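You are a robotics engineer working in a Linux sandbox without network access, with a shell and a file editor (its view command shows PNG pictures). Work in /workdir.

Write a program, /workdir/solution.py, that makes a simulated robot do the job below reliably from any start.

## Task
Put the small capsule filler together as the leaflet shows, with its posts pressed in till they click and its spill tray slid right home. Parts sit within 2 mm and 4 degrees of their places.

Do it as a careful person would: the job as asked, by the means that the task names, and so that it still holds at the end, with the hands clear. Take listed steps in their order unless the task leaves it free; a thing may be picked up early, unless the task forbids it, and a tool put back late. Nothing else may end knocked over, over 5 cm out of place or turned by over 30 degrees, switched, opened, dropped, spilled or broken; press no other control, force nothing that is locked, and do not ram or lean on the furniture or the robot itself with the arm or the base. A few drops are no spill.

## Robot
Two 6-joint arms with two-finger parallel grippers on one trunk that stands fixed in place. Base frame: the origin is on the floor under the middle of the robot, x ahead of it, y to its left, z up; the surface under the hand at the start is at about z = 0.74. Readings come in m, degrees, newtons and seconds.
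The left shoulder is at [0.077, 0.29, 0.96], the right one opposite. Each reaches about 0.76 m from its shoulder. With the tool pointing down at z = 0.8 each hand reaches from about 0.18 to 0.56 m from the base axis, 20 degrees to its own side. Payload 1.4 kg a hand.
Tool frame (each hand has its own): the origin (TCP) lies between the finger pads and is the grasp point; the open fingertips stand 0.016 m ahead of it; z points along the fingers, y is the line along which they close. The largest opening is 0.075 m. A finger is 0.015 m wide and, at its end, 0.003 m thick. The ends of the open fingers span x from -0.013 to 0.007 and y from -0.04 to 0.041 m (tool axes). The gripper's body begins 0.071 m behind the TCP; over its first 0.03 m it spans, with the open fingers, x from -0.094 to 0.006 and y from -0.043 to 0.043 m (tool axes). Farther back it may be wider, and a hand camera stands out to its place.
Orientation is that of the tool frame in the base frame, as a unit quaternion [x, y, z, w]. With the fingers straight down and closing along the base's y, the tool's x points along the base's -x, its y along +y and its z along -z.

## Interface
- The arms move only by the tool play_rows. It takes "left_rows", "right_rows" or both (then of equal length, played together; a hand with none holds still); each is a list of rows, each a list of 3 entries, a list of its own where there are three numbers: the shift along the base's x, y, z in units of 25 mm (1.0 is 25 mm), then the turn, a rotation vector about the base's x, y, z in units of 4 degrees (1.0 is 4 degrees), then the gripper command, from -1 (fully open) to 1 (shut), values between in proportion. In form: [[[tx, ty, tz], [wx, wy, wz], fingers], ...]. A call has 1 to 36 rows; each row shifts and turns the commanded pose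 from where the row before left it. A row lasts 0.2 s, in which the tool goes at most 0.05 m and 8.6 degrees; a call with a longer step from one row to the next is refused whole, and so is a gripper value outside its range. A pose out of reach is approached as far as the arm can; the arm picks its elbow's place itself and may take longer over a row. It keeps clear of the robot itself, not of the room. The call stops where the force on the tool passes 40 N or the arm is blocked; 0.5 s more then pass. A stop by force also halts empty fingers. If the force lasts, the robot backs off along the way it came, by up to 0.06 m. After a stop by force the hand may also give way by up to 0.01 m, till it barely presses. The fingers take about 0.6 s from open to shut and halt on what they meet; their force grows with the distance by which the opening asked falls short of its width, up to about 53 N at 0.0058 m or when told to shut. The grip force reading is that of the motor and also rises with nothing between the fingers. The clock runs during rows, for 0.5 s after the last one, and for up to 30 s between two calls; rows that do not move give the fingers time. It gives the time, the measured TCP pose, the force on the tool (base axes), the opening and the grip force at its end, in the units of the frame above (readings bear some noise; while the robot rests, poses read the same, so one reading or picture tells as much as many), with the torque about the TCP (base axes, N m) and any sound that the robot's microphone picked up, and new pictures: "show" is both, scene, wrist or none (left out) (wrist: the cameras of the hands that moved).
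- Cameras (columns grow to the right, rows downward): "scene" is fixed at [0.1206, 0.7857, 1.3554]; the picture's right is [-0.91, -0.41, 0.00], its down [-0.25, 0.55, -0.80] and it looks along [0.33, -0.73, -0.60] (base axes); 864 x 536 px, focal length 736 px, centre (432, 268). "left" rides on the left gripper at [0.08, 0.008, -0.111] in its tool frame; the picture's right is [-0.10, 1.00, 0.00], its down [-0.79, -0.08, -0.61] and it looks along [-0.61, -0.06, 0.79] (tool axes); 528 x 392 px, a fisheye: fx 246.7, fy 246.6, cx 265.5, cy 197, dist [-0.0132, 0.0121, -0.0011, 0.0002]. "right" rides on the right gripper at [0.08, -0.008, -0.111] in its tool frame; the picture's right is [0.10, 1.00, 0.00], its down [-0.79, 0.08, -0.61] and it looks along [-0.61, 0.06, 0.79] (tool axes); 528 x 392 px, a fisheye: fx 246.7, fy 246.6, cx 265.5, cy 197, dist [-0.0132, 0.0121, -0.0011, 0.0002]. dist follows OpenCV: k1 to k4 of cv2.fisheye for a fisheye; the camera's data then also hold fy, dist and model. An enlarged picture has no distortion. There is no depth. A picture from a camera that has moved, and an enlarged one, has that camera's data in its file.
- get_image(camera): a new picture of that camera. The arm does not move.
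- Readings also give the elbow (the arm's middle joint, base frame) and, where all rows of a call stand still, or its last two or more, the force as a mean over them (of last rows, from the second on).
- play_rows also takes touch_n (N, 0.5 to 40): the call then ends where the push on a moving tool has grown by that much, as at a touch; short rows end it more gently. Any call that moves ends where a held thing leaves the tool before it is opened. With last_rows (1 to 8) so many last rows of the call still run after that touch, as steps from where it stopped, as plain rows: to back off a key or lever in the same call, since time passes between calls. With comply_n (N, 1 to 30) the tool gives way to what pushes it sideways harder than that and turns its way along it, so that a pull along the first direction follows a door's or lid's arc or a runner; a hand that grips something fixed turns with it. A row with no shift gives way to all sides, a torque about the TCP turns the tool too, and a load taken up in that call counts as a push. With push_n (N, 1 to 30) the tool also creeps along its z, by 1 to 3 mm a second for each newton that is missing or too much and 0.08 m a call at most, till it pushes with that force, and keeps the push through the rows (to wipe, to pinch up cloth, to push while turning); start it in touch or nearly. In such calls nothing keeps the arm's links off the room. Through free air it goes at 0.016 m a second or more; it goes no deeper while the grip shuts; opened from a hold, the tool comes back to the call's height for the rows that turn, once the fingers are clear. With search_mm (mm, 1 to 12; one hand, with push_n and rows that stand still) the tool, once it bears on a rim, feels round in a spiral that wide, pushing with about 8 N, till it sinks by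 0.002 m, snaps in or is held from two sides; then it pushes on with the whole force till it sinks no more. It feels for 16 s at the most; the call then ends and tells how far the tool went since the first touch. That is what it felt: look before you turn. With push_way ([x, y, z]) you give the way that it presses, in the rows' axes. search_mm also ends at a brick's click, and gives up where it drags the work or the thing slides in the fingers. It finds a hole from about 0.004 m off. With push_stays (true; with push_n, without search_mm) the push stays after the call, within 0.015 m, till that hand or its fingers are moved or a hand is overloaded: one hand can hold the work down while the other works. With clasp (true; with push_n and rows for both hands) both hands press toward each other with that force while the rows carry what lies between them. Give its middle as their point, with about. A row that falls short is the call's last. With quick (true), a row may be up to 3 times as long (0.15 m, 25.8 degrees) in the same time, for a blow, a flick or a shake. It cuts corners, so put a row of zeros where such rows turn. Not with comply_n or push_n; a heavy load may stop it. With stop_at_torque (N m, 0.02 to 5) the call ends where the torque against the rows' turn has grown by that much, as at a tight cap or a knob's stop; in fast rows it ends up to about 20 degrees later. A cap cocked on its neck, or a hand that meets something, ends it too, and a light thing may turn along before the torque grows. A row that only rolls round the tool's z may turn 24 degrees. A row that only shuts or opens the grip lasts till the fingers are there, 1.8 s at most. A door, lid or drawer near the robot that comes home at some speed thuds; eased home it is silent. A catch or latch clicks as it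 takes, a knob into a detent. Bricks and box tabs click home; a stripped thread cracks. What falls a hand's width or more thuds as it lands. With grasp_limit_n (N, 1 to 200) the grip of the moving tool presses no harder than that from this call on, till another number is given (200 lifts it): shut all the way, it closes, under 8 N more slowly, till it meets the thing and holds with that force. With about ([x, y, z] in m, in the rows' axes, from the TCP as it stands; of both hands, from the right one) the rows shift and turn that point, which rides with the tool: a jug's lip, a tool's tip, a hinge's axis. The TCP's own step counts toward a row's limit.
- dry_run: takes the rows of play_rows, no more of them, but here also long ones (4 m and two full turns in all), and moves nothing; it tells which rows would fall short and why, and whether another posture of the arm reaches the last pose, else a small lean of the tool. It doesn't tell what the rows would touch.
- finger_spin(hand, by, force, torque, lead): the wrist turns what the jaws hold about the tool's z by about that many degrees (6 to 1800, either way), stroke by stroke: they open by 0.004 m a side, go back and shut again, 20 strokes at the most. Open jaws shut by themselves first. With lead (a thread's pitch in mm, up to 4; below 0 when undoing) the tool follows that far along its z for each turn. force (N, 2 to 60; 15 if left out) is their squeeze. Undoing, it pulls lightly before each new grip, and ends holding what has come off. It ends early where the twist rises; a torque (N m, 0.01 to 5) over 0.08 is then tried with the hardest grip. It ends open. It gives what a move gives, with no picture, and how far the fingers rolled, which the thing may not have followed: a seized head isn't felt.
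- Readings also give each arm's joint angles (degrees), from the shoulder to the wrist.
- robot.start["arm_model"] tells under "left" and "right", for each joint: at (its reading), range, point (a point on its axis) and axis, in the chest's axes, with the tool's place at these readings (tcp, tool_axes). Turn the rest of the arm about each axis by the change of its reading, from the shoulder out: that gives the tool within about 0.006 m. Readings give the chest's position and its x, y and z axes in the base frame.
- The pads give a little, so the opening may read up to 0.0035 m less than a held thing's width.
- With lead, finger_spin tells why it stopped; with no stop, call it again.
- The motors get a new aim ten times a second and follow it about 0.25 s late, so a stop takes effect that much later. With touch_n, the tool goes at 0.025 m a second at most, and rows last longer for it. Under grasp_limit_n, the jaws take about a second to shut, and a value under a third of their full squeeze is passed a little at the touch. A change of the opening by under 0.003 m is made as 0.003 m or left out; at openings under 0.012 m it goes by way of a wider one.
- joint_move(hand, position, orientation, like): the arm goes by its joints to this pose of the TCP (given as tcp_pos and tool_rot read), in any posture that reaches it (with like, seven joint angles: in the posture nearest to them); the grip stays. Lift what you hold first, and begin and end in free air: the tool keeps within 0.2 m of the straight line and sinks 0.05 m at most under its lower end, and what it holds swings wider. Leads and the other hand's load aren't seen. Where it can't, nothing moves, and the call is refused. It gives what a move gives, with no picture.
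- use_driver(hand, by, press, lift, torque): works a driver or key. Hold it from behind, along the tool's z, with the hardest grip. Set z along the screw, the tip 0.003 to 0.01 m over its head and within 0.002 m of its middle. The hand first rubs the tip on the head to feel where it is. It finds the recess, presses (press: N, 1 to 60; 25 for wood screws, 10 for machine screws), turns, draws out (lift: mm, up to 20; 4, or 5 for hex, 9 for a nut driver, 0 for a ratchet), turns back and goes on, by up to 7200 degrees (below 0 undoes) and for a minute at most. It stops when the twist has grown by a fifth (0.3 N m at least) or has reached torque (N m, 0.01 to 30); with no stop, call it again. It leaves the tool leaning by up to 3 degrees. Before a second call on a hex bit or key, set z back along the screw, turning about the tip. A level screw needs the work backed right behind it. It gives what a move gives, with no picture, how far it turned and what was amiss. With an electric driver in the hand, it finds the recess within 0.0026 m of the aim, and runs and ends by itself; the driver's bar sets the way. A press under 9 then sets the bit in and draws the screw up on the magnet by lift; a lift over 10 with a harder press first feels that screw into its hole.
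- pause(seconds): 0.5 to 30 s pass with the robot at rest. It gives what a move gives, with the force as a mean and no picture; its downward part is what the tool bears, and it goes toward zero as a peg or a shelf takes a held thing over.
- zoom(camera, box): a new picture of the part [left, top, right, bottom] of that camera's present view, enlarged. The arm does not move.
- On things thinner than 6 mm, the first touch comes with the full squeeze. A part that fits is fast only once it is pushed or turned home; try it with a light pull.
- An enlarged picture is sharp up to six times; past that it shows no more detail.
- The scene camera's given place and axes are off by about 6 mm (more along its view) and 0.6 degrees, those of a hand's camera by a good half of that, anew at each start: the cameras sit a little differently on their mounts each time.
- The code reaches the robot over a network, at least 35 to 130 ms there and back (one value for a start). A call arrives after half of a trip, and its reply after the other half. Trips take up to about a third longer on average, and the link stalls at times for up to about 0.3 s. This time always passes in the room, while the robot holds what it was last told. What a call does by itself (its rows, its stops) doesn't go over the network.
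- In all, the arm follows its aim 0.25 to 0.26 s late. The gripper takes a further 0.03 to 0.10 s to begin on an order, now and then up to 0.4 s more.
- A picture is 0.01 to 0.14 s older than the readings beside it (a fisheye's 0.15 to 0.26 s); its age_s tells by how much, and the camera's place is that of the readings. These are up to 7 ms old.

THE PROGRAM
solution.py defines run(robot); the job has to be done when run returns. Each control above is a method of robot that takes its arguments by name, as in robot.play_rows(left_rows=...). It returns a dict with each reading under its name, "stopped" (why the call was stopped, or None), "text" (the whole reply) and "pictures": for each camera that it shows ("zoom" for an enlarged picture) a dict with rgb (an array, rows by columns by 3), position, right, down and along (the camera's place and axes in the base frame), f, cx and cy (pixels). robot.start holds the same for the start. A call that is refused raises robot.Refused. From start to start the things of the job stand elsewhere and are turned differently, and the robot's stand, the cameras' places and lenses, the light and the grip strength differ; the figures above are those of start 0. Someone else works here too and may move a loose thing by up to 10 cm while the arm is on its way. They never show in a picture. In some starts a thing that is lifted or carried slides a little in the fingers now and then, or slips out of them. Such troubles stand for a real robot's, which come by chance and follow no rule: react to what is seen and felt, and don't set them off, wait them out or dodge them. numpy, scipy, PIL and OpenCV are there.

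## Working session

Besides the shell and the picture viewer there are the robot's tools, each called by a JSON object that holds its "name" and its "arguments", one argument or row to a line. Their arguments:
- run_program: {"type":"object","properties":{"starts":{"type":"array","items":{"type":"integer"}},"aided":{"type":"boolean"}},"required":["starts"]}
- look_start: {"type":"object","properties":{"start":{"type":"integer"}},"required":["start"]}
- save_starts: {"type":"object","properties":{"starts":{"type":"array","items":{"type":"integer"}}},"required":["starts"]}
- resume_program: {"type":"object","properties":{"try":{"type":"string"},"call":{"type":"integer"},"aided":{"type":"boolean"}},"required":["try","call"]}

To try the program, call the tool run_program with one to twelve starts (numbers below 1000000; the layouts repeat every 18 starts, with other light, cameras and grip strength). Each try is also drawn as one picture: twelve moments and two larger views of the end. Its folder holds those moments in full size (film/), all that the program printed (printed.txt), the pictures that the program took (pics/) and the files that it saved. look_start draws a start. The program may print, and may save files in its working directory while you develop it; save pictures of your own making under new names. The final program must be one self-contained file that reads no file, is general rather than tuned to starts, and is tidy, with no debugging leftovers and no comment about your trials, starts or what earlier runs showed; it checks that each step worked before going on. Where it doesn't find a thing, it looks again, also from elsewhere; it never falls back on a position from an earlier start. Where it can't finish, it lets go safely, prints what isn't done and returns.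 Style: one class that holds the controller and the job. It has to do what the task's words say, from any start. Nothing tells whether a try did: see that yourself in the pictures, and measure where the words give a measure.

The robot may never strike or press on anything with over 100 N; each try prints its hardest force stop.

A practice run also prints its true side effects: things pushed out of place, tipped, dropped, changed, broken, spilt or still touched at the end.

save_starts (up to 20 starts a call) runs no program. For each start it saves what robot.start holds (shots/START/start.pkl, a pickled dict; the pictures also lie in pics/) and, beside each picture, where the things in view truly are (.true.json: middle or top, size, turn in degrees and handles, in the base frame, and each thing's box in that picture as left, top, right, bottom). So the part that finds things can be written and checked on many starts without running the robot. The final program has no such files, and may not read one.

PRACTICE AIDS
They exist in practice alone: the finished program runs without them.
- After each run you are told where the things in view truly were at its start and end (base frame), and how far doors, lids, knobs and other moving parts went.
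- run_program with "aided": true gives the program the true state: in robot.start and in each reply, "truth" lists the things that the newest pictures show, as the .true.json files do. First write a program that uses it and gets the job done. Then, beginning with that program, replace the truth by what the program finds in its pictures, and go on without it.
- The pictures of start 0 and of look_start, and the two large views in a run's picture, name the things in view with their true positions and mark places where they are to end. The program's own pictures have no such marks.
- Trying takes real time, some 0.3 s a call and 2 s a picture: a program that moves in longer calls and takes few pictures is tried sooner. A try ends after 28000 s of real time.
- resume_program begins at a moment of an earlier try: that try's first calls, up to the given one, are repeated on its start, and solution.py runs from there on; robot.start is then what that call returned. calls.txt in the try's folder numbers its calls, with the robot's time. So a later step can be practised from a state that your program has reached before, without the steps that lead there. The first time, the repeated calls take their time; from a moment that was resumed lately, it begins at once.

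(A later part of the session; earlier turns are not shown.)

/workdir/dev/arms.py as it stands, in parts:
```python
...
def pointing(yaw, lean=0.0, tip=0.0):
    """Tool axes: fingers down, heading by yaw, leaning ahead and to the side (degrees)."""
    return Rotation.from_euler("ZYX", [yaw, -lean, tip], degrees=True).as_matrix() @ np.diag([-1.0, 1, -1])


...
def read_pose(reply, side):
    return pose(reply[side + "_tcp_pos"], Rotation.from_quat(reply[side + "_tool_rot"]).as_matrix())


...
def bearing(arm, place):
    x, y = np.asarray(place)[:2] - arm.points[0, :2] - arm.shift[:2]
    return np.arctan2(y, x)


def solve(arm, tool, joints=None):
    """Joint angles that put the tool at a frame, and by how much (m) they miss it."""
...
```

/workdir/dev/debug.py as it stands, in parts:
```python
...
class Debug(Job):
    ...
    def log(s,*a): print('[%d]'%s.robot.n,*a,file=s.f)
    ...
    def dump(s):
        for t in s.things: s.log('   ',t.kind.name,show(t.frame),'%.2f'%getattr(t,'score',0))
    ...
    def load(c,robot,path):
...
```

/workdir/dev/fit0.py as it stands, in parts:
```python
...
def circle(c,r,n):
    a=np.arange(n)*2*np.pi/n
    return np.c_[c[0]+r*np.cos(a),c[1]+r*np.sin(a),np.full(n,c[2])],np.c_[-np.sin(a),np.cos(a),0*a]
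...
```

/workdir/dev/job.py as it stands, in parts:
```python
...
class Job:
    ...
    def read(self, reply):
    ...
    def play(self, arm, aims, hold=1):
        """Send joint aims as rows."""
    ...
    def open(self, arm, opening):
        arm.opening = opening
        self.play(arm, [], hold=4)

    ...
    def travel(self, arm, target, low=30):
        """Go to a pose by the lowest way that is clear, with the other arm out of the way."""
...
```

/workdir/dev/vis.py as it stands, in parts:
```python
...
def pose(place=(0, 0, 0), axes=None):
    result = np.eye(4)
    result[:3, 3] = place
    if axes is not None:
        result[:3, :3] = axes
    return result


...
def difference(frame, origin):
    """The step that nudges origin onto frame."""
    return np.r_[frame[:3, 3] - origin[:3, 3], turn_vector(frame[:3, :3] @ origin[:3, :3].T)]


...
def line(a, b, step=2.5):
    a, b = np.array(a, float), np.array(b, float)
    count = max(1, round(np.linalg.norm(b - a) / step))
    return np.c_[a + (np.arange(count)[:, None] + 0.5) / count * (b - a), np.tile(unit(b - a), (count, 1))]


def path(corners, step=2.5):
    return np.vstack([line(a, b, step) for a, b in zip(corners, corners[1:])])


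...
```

```bash
cd /workdir && python3 - <<'E'
import pickle,numpy as np,cv2
out,b,f=pickle.load(open('runs/024_start9/hyst.pkl','rb')); D=np.pi/180
print((b/D).round(2),(f/D).round(2))
im=np.full((900,1500,3),255,np.uint8)
for j in range(6):
    R=[(a/D,q/D) for k,a,q in out if k==j]; A=np.array([r[0] for r in R]);Q=np.array([r[1] for r in R])
    c=A[:,j].mean(); ox,oy=250+500*(j%3),225+450*(j//3); s=150
    cv2.line(im,(ox-200,oy+200),(ox+200,oy-200),(200,200,200))
    P=np.c_[ox+(A[:,j]-c)*s,oy-(Q[:,j]-c)*s].astype(int)
    for i,(p,q) in enumerate(zip(P,P[1:])): cv2.line(im,tuple(p.tolist()),tuple(q.tolist()),(255-i*5,0,i*5),1,cv2.LINE_AA); cv2.circle(im,tuple(q.tolist()),3,(255-i*5,0,i*5),-1)
    cv2.putText(im,'J%d'%j,(ox-200,oy-180),0,1,(0,0,0))
    print(j,'others drift',(Q[-1]-Q[0]).round(2),'max step',np.abs(np.diff(Q,axis=0)).max(0).round(2),'aim-q',(A[-1]-Q[-1]).round(2))
print([(q/D).round(2) for k,a,q in out if k==6][::5])
cv2.imwrite('pics/m.png',im)
E
```

```text
[-0.04  0.3  -0.7   0.46 -0.24 -0.09] [0.28 0.87 0.57 0.25 0.32 0.31]
0 others drift [ 0.26 -0.11 -0.1   0.3   0.15  0.1 ] max step [0.34 0.1  0.12 0.32 0.19 0.1 ] aim-q [ 0.16 -0.55  0.03 -0.14 -0.29  0.02]
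1 others drift [ 0.01  0.08  0.2  -0.3   0.19  0.16] max step [0.09 0.48 0.17 0.32 0.13 0.1 ] aim-q [-0.2   0.65 -0.17  0.16 -0.42 -0.08]
2 others drift [-0.1  -0.15  0.69  0.2   0.06 -0.04] max step [0.11 0.12 0.47 0.38 0.18 0.09] aim-q [-0.09 -0.26  0.23  0.06 -0.52 -0.04]
3 others drift [ 0.04 -0.07 -0.8   0.6   0.05 -0.06] max step [0.1  0.11 0.53 0.78 0.09 0.1 ] aim-q [-0.2  -0.09 -0.19  0.68 -0.61 -0.02]
4 others drift [ 0.01 -0.08 -0.02 -0.46  0.69  0.05] max step [0.17 0.12 0.11 0.34 0.58 0.12] aim-q [-0.11 -0.09 -0.06  0.12 -0.13 -0.13]
5 others drift [-0.06 -0.16  0.2  -0.11 -0.13  0.64] max step [0.14 0.1  0.1  0.15 0.26 0.41] aim-q [-0.13 -0.01 -0.18  0.17 -0.8   0.4 ]
[array([29.83, 24.94, 96.96, 43.78, 94.66, 22.86]), array([29.77, 24.94, 96.96, 43.74, 94.55, 22.61])]
```

View /workdir/pics/m.png

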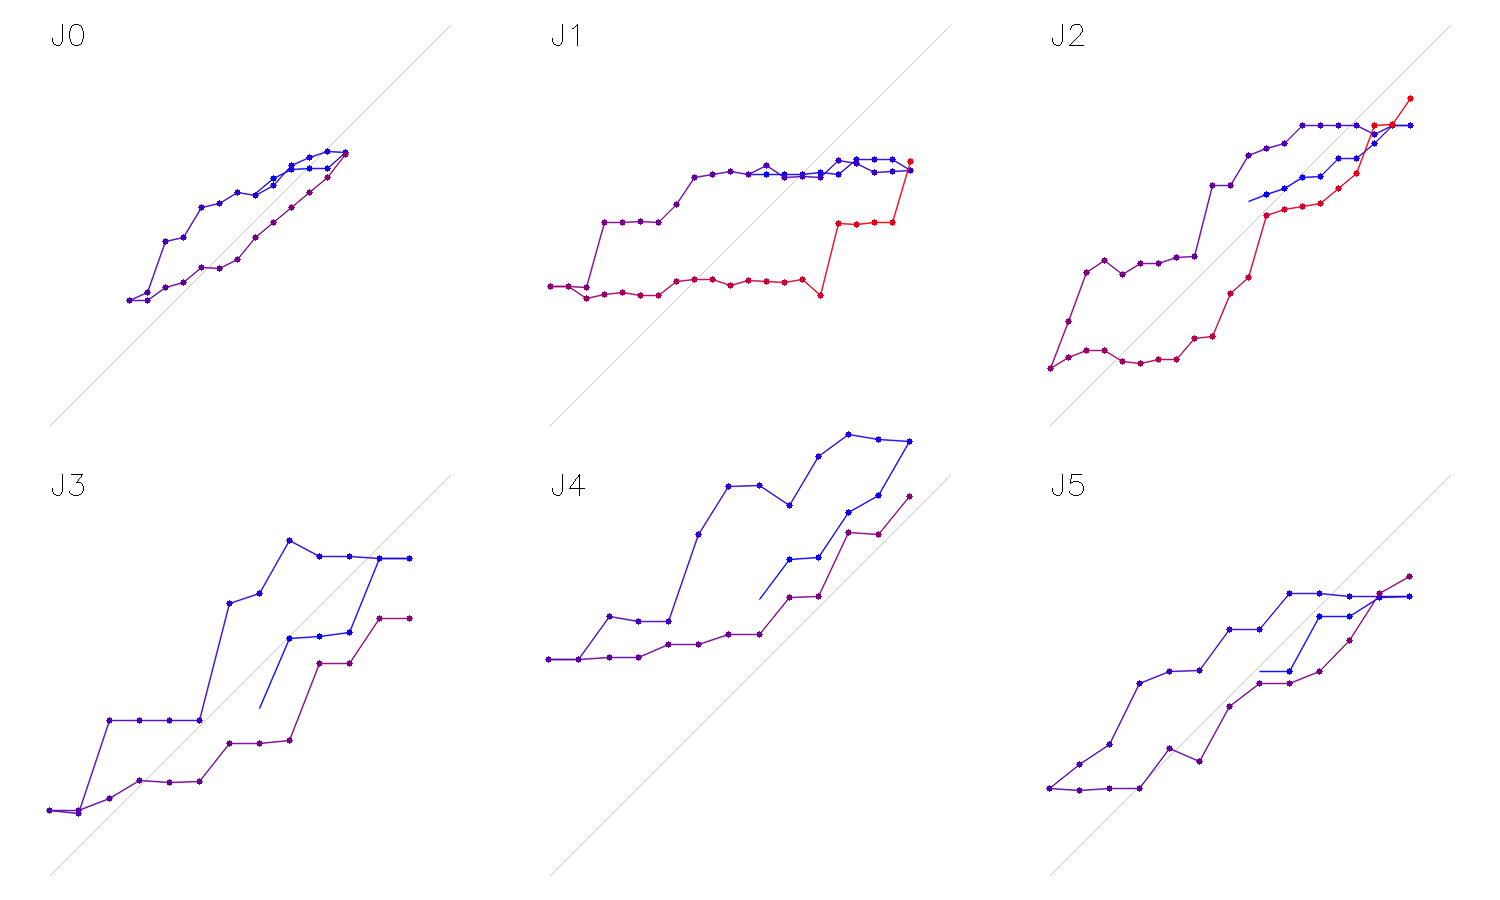

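```bash
cd /workdir && cat > solution.py <<'E'
import sys; sys.path.insert(0,'/workdir/dev_old2')
from debug import *
@guard
def run(robot):
    s=Debug.load(robot,'023_start9/step2'); arm=s.left
    s.travel(arm,pose((0.40,0.10,0.87),pointing(bearing(arm,(0.40,0.10))/DEG+20,13)))
    out=[]
    def rec(tag): out.append((tag,arm.aim.copy(),arm.joints.copy(),{k:v for k,v in s.reply.items() if k.startswith('left') or k=='time'}))
    rec('start')
    for k in range(10): s.play(arm,[],hold=1); rec('rest')
    for k in range(4): s.read(robot.pause(seconds=1)); rec('pause')
    a0=arm.aim.copy()
    for k in list(range(1,9))+list(range(7,-9,-1)):
        a=a0.copy(); a[3]+=k*0.2*DEG; s.play(arm,[a],hold=1); rec('J3')
    for k in range(5): s.play(arm,[],hold=1); rec('rest')
    pickle.dump((out,arm),open('hyst.pkl','wb'))
    s.log(s.reply['text'])
E
```

```text
(no output)
```

{"name": "resume_program", "arguments": {
  "try": "023_start9",
  "call": 181,
  "aided": true
}}

```text
start 9: the program ran to its end; ended at 384 s after 44 calls; force stops 0; side effects: none; picture: runs/025_start9/film.png
truly, at the start (base frame, m): filler base middle [0.463, -0.085, 0.751], turned -53.0 degrees; spill tray middle [0.336, 0.168, 0.753], turned -83.0 degrees; spacer middle [0.318, 0.279, 0.753], turned 10.0 degrees; spacer middle [0.352, 0.086, 0.753], turned 81.0 degrees; spacer middle [0.435, 0.19, 0.753], turned -110.0 degrees; spacer middle [0.56, 0.205, 0.746], turned -82.0 degrees; narrow body plate middle [0.389, -0.337, 0.748], turned -91.0 degrees; narrow middle plate middle [0.471, -0.339, 0.748], turned -91.0 degrees; narrow capping plate middle [0.307, -0.336, 0.75], turned -91.0 degrees; narrow tamper middle [0.465, -0.458, 0.761], turned -162.0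 degrees; guide post middle [0.473, 0.269, 0.777], turned -83.0 degrees; guide post middle [0.48, 0.213, 0.777], turned -83.0 degrees; guide post middle [0.486, 0.158, 0.777], turned -83.0 degrees; guide post middle [0.493, 0.102, 0.777], turned -83.0 degrees; plate tray middle [0.389, -0.373, 0.744], turned -91.0 degrees; post tray middle [0.399, 0.175, 0.747], turned -83.0 degrees
truly, at the end (base frame, m): filler base middle [0.342, -0.08, 0.751], turned -138.0 degrees; spill tray middle [0.334, -0.069, 0.765], turned -138.0 degrees; spacer middle [0.318, 0.279, 0.753], turned 10.0 degrees; spacer middle [0.352, 0.086, 0.753], turned 81.0 degrees; spacer middle [0.435, 0.19, 0.753], turned -110.0 degrees; spacer middle [0.56, 0.205, 0.746], turned -82.0 degrees; narrow body plate middle [0.389, -0.337, 0.748], turned -91.0 degrees; narrow middle plate middle [0.471, -0.339, 0.748], turned -91.0 degrees; narrow capping plate middle [0.307, -0.336, 0.75], turned -91.0 degrees; narrow tamper middle [0.465, -0.458, 0.761], turned -162.0 degrees; guide post middle [0.473, 0.269, 0.777], turned -83.0 degrees; guide post middle [0.48, 0.213, 0.777], turned -83.0 degrees; guide post middle [0.486, 0.158, 0.777], turned -83.0 degrees; guide post middle [0.286, -0.109, 0.78], turned -104.0 degrees; post tray middle [0.399, 0.175, 0.747], turned -83.0 degrees; plate tray middle [0.389, -0.373, 0.744], turned -91.0 degrees
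```

```bash
cd /workdir && tail -22 runs/025_start9/log.txt | cut -c1-160; python3 - <<'E'
import sys; sys.path.insert(0,'dev_old2')
from debug import *
out,arm=pickle.load(open('runs/025_start9/hyst.pkl','rb'))
r0=out[0][3]; P0=read_pose(r0,'left'); q0=np.array(r0['left_joint angles'])[JOINTS]
for tag,a,q,r in out:
    ang=np.array(r['left_joint angles'])[JOINTS]; P=read_pose(r,'left'); ex=solve(arm,pose(arm.shift)@P,ang*DEG)[0]/DEG
    print(tag,'%.1f'%((a-out[0][1])[3]/DEG),(ang-q0).round(1),(ex-ang).round(2),(difference(P,P0)/UNITS)[:3].round(1))
E
```

```text
[221] time: 384.4
left_tcp_pos: [0.4031, 0.0987, 0.8766]
left_tool_rot: [0.06, 0.988, -0.026, 0.139]
left_wrist_force: [2.7, -1.8, 0.0]
left_mean force: [2.62, -2.14, 0.39]
left_wrist_torque: [-0.02, 0.06, -0.01]
left_finger_gap: 0.0186
left_gripper_force: 0.1
left_joint angles: [29.8, 25.2, 0.0, 96.8, 42.4, 94.3, 22.3]
left_elbow: [0.1751, 0.2341, 1.1992]
right_tcp_pos: [0.3209, -0.3776, 0.979]
right_tool_rot: [0.154, 0.984, -0.029, 0.085]
right_wrist_force: [0.0, 0.4, 0.6]
right_mean force: [-0.19, 0.01, -0.31]
right_wrist_torque: [-0.02, -0.02, 0.01]
right_finger_gap: 0.0749
right_gripper_force: 0.1
right_joint angles: [-15.6, 0.3, 0.0, 103.6, 66.1, 92.1, 1.9]
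right_elbow: [0.08, -0.3059, 1.2241]
left joints allow a turn about the tool's z of: [140.0, -90.0]
chest position: [0.0001, 0.0002, 0.96]
chest axes: [[1.0, 0.0, 0.0], [0.0, 1.0, 0.0], [0.0, 0.0, 1.0]]
start 0.0 [0. 0. 0. 0. 0. 0.] [ 0.05  0.01  0.02  0.01 -0.12  0.08] [0. 0. 0.]
rest 0.0 [0. 0. 0. 0. 0. 0.] [ 0.05  0.01  0.02  0.01 -0.12  0.08] [0. 0. 0.]
rest 0.0 [0. 0. 0. 0. 0. 0.] [ 0.04 -0.    0.04  0.01 -0.13  0.07] [0.  0.1 0. ]
rest 0.0 [0. 0. 0. 0. 0. 0.] [ 0.04 -0.    0.04  0.01 -0.13  0.07] [0.  0.1 0. ]
rest 0.0 [0. 0. 0. 0. 0. 0.] [ 0.08  0.04 -0.03  0.09 -0.01  0.1 ] [0.  0.1 0. ]
rest 0.0 [0. 0. 0. 0. 0. 0.] [ 0.07  0.03 -0.01  0.08 -0.02  0.09] [0.  0.2 0. ]
rest 0.0 [0.  0.  0.1 0.  0.  0. ] [ 0.07  0.03 -0.11  0.08 -0.02  0.09] [0.  0.2 0. ]
rest 0.0 [0.  0.  0.1 0.  0.  0. ] [ 0.06  0.02 -0.1   0.07 -0.02  0.08] [0.  0.3 0. ]
rest 0.0 [0.  0.  0.1 0.  0.  0. ] [ 0.06  0.02 -0.1   0.07 -0.02  0.08] [0.  0.3 0. ]
rest 0.0 [0.  0.  0.1 0.  0.  0. ] [ 0.06  0.02 -0.1   0.07 -0.02  0.08] [0.  0.3 0. ]
rest 0.0 [0.  0.  0.1 0.  0.  0. ] [ 0.05 -0.01 -0.06  0.06 -0.02  0.07] [-0.1  0.4  0. ]
pause 0.0 [0.  0.  0.1 0.  0.  0. ] [ 0.04 -0.02 -0.04  0.05 -0.02  0.06] [-0.1  0.5  0. ]
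pause 0.0 [0.  0.  0.1 0.  0.  0. ] [ 0.04 -0.03 -0.05  0.07 -0.02  0.06] [-0.1  0.5  0.1]
pause 0.0 [ 0.  -0.1  0.1  0.   0.   0. ] [-0.02  0.04 -0.01  0.06 -0.02  0.11] [0.  0.9 0.1]
pause 0.0 [ 0.  -0.1  0.1  0.   0.   0. ] [-0.04  0.03  0.    0.05 -0.03  0.1 ] [0.  1.  0.1]
J3 0.2 [-0.1 -0.1  0.1  0.1  0.   0. ] [ 0.03 -0.04  0.13 -0.11 -0.04  0.06] [-0.2  1.4  0. ]
J3 0.4 [ 0.  -0.1  0.1  0.1  0.   0. ] [-0.06 -0.03  0.1  -0.08 -0.03  0.08] [-0.2  1.3  0.1]
J3 0.6 [-0.1 -0.1  0.1  0.5  0.1  0.1] [ 0.   -0.05  0.17 -0.12 -0.09 -0.06] [-1.6  2.6 -0.2]
J3 0.8 [-0.1 -0.1  0.1  0.5  0.1  0.1] [ 0.01 -0.04  0.15 -0.12 -0.08 -0.04] [-1.6  2.5 -0.2]
J3 1.0 [-0.1 -0.1  0.1  0.5  0.1  0.1] [-0.03 -0.06  0.16 -0.11 -0.09 -0.09] [-1.5  2.8 -0.1]
J3 1.2 [-0.1 -0.1  0.1  1.4  0.1  0.1] [-0.03  0.07 -0.    0.06 -0.08 -0.04] [-4.8  4.7 -0.5]
J3 1.4 [-0.1 -0.1  0.1  1.5  0.1  0.1] [-0.01 -0.03  0.12 -0.17 -0.03 -0.03] [-4.8  4.7 -0.4]
J3 1.6 [-0.1 -0.1  0.1  1.5  0.1  0.1] [-0.04 -0.04  0.11 -0.15 -0.04 -0.06] [-4.7  4.9 -0.3]
J3 1.4 [-0.1 -0.1  0.1  1.4  0.1  0.1] [-0.02 -0.02  0.08 -0.04 -0.03 -0.04] [-4.7  4.7 -0.3]
J3 1.2 [-0.2 -0.1  0.1  1.4  0.1  0.1] [ 0.05 -0.02  0.09 -0.05 -0.04 -0.07] [-4.6  4.9 -0.3]
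J3 1.0 [-0.1 -0.1  0.1  1.5  0.1  0.1] [-0.02 -0.02  0.07 -0.12 -0.03 -0.04] [-4.7  4.7 -0.2]
J3 0.8 [-0.1 -0.1  0.1  1.4  0.1  0. ] [ 0.03 -0.04  0.02 -0.06  0.03  0.1 ] [-4.4  4.3  0.1]
J3 0.6 [-0.1 -0.1  0.1  1.3  0.1  0. ] [ 0.03  0.01 -0.05  0.06  0.03  0.1 ] [-4.2  4.2  0.1]
J3 0.4 [-0.1 -0.1  0.1  0.9  0.1  0.1] [-0.03  0.02 -0.07  0.06 -0.03  0.04] [-2.5  3.5  0.2]
J3 0.2 [-0.1 -0.1  0.   0.9  0.1  0.2] [-0.02  0.03  0.02  0.06 -0.03 -0.05] [-2.5  3.4  0.2]
J3 0.0 [-0.1 -0.1  0.   0.9  0.1  0.1] [ 0.   -0.01  0.07 -0.04  0.03  0.06] [-2.3  3.3  0.3]
J3 -0.2 [-0.1 -0.1  0.   0.4  0.1  0.1] [ 0.04  0.05 -0.06  0.    0.04  0.08] [-0.2  1.8  0.6]
J3 -0.4 [-0.1 -0.1  0.   0.4  0.1  0.1] [ 0.03  0.07 -0.08  0.01  0.03  0.07] [-0.1  1.8  0.6]
J3 -0.6 [-0.1 -0.2 -0.1 -0.3  0.1  0.1] [ 0.01  0.09 -0.01  0.04  0.02  0.01] [2.7 0.4 1.5]
J3 -0.8 [-0.1 -0.1 -0.1 -0.3  0.1  0.1] [ 0.01 -0.    0.01  0.    0.02  0.01] [2.7 0.4 1.3]
J3 -1.0 [-0.2 -0.1 -0.1 -0.3  0.1  0.1] [ 0.07  0.01 -0.01  0.    0.01 -0.03] [2.9 0.6 1.3]
J3 -1.2 [-0.2 -0.1 -0.1 -0.3  0.1  0.1] [ 0.08  0.02 -0.02  0.01  0.01 -0.02] [2.9 0.5 1.3]
J3 -1.4 [-0.1 -0.1 -0.1 -0.5  0.2  0.1] [ 0.02 -0.08  0.04 -0.1  -0.03  0.01] [ 3.8 -0.2  1.8]
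J3 -1.6 [-0.2 -0.2 -0.1 -1.3  0.2  0.1] [ 0.08  0.02  0.11 -0.11  0.07  0.03] [ 6.7 -1.2  1.8]
rest -1.6 [-0.2 -0.2 -0.1 -1.3  0.2  0.1] [ 0.07  0.01  0.13 -0.11  0.07  0.02] [ 6.7 -1.1  1.8]
rest -1.6 [-0.2 -0.2 -0.1 -1.3  0.2  0.1] [ 0.07  0.01  0.13 -0.11  0.07  0.02] [ 6.7 -1.1  1.8]
rest -1.6 [-0.2 -0.2  0.  -1.3  0.2  0.1] [ 0.07 -0.01  0.05 -0.12  0.07  0.02] [ 6.6 -1.1  1.8]
rest -1.6 [-0.2 -0.2  0.  -1.3  0.2  0.1] [ 0.06 -0.01  0.08 -0.15  0.07  0.01] [ 6.6 -1.   1.7]
rest -1.6 [-0.2 -0.2  0.  -1.3  0.2  0.1] [ 0.06 -0.01  0.08 -0.15  0.07  0.01] [ 6.6 -1.   1.7]
```

```bash
cd /workdir && cat > solution.py <<'E'
import sys; sys.path.insert(0,'/workdir/dev_old2')
from debug import *
@guard
def run(robot):
    s=Debug.load(robot,'023_start9/step2'); arm=s.left
    s.travel(arm,pose((0.40,0.10,0.87),pointing(bearing(arm,(0.40,0.10))/DEG+20,13)))
    rng=np.random.default_rng(0); a0=arm.joints+arm.bias; w=np.array([0,0,0,1,1,0])*DEG
    V={'1.2/1':[-1.2,-1.2,-1.2,0],'2/1':[-2,-2,-2,0],'2/2':[-2,-2,-2,-1,0],'2/4':[-2,-2,-2,-1.5,-1,-.5,0],'3/1':[-3,-3,-3,0],'3/2':[-3,-3,-3,-1.5,0],
       'deg':[-1.5,-1.5,1.2,1.2,-.9,-.9,.7,.7,-.55,-.55,.4,.4,0],'degfast':[-1.6,1.4,-1.2,1.05,-.9,.75,-.6,.45,-.3,0],'nopause':[-1,-2,-1,0]}
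    for name,seq in V.items():
        E=[];O=[]
        for k in range(12):
            a=a0+w*rng.uniform(-1,1,6); q=arm.joints.copy()
            s.play(arm,[a+w*x for x in seq],hold=1); E.append((arm.joints-a)/DEG); O.append((arm.joints-q)/DEG)
        E=np.array(E); s.log(name,'mean',E.mean(0)[3:5],'sd',E.std(0)[3:5],'others',np.std(O,0)[[0,1,2,5]])
E
```

```text
(no output)
```

{"name": "resume_program", "arguments": {
  "try": "023_start9",
  "call": 181,
  "aided": true
}}

```text
start 9: the program ran to its end; ended at 561 s after 109 calls; force stops 0; side effects: none; picture: runs/026_start9/film.png
truly, at the start (base frame, m): filler base middle [0.463, -0.085, 0.751], turned -53.0 degrees; spill tray middle [0.336, 0.168, 0.753], turned -83.0 degrees; spacer middle [0.318, 0.279, 0.753], turned 10.0 degrees; spacer middle [0.352, 0.086, 0.753], turned 81.0 degrees; spacer middle [0.435, 0.19, 0.753], turned -110.0 degrees; spacer middle [0.56, 0.205, 0.746], turned -82.0 degrees; narrow body plate middle [0.389, -0.337, 0.748], turned -91.0 degrees; narrow middle plate middle [0.471, -0.339, 0.748], turned -91.0 degrees; narrow capping plate middle [0.307, -0.336, 0.75], turned -91.0 degrees; narrow tamper middle [0.465, -0.458, 0.761], turned -162.0 degrees; guide post middle [0.473, 0.269, 0.777], turned -83.0 degrees; guide post middle [0.48, 0.213, 0.777], turned -83.0 degrees; guide post middle [0.486, 0.158, 0.777], turned -83.0 degrees; guide post middle [0.493, 0.102, 0.777], turned -83.0 degrees; plate tray middle [0.389, -0.373, 0.744], turned -91.0 degrees; post tray middle [0.399, 0.175, 0.747], turned -83.0 degrees
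truly, at the end (base frame, m): filler base middle [0.342, -0.08, 0.751], turned -138.0 degrees; spill tray middle [0.334, -0.069, 0.765], turned -138.0 degrees; spacer middle [0.318, 0.279, 0.753], turned 10.0 degrees; spacer middle [0.352, 0.086, 0.753], turned 81.0 degrees; spacer middle [0.435, 0.19, 0.753], turned -110.0 degrees; spacer middle [0.56, 0.205, 0.746], turned -82.0 degrees; narrow body plate middle [0.389, -0.337, 0.748], turned -91.0 degrees; narrow middle plate middle [0.471, -0.339, 0.748], turned -91.0 degrees; narrow capping plate middle [0.307, -0.336, 0.75], turned -91.0 degrees; narrow tamper middle [0.465, -0.458, 0.761], turned -162.0 degrees; guide post middle [0.473, 0.269, 0.777], turned -83.0 degrees; guide post middle [0.48, 0.213, 0.777], turned -83.0 degrees; guide post middle [0.486, 0.158, 0.777], turned -83.0 degrees; guide post middle [0.286, -0.109, 0.78], turned -104.0 degrees; post tray middle [0.399, 0.175, 0.747], turned -83.0 degrees; plate tray middle [0.389, -0.373, 0.744], turned -91.0 degrees
```

```bash
cd /workdir && cat runs/026_start9/log.txt
```

```text
[194] 1.2/1 mean [-0.26  0.26] sd [0.2 0.1] others [0.08 0.06 0.07 0.06]
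[206] 2/1 mean [-0.12  0.25] sd [0.2  0.12] others [0.07 0.05 0.08 0.08]
[218] 2/2 mean [-0.17  0.18] sd [0.33 0.15] others [0.07 0.05 0.08 0.06]
[230] 2/4 mean [-0.35  0.3 ] sd [0.2  0.11] others [0.08 0.04 0.06 0.06]
[242] 3/1 mean [-0.17  0.36] sd [0.27 0.13] others [0.06 0.06 0.08 0.06]
[254] 3/2 mean [-0.32  0.36] sd [0.23 0.16] others [0.05 0.06 0.1  0.08]
[266] deg mean [0.28 0.79] sd [0.19 0.1 ] others [0.08 0.08 0.12 0.08]
[278] degfast mean [0.18 0.82] sd [0.14 0.11] others [0.08 0.06 0.09 0.07]
[290] nopause mean [-0.22  0.39] sd [0.17 0.17] others [0.09 0.04 0.05 0.05]
```

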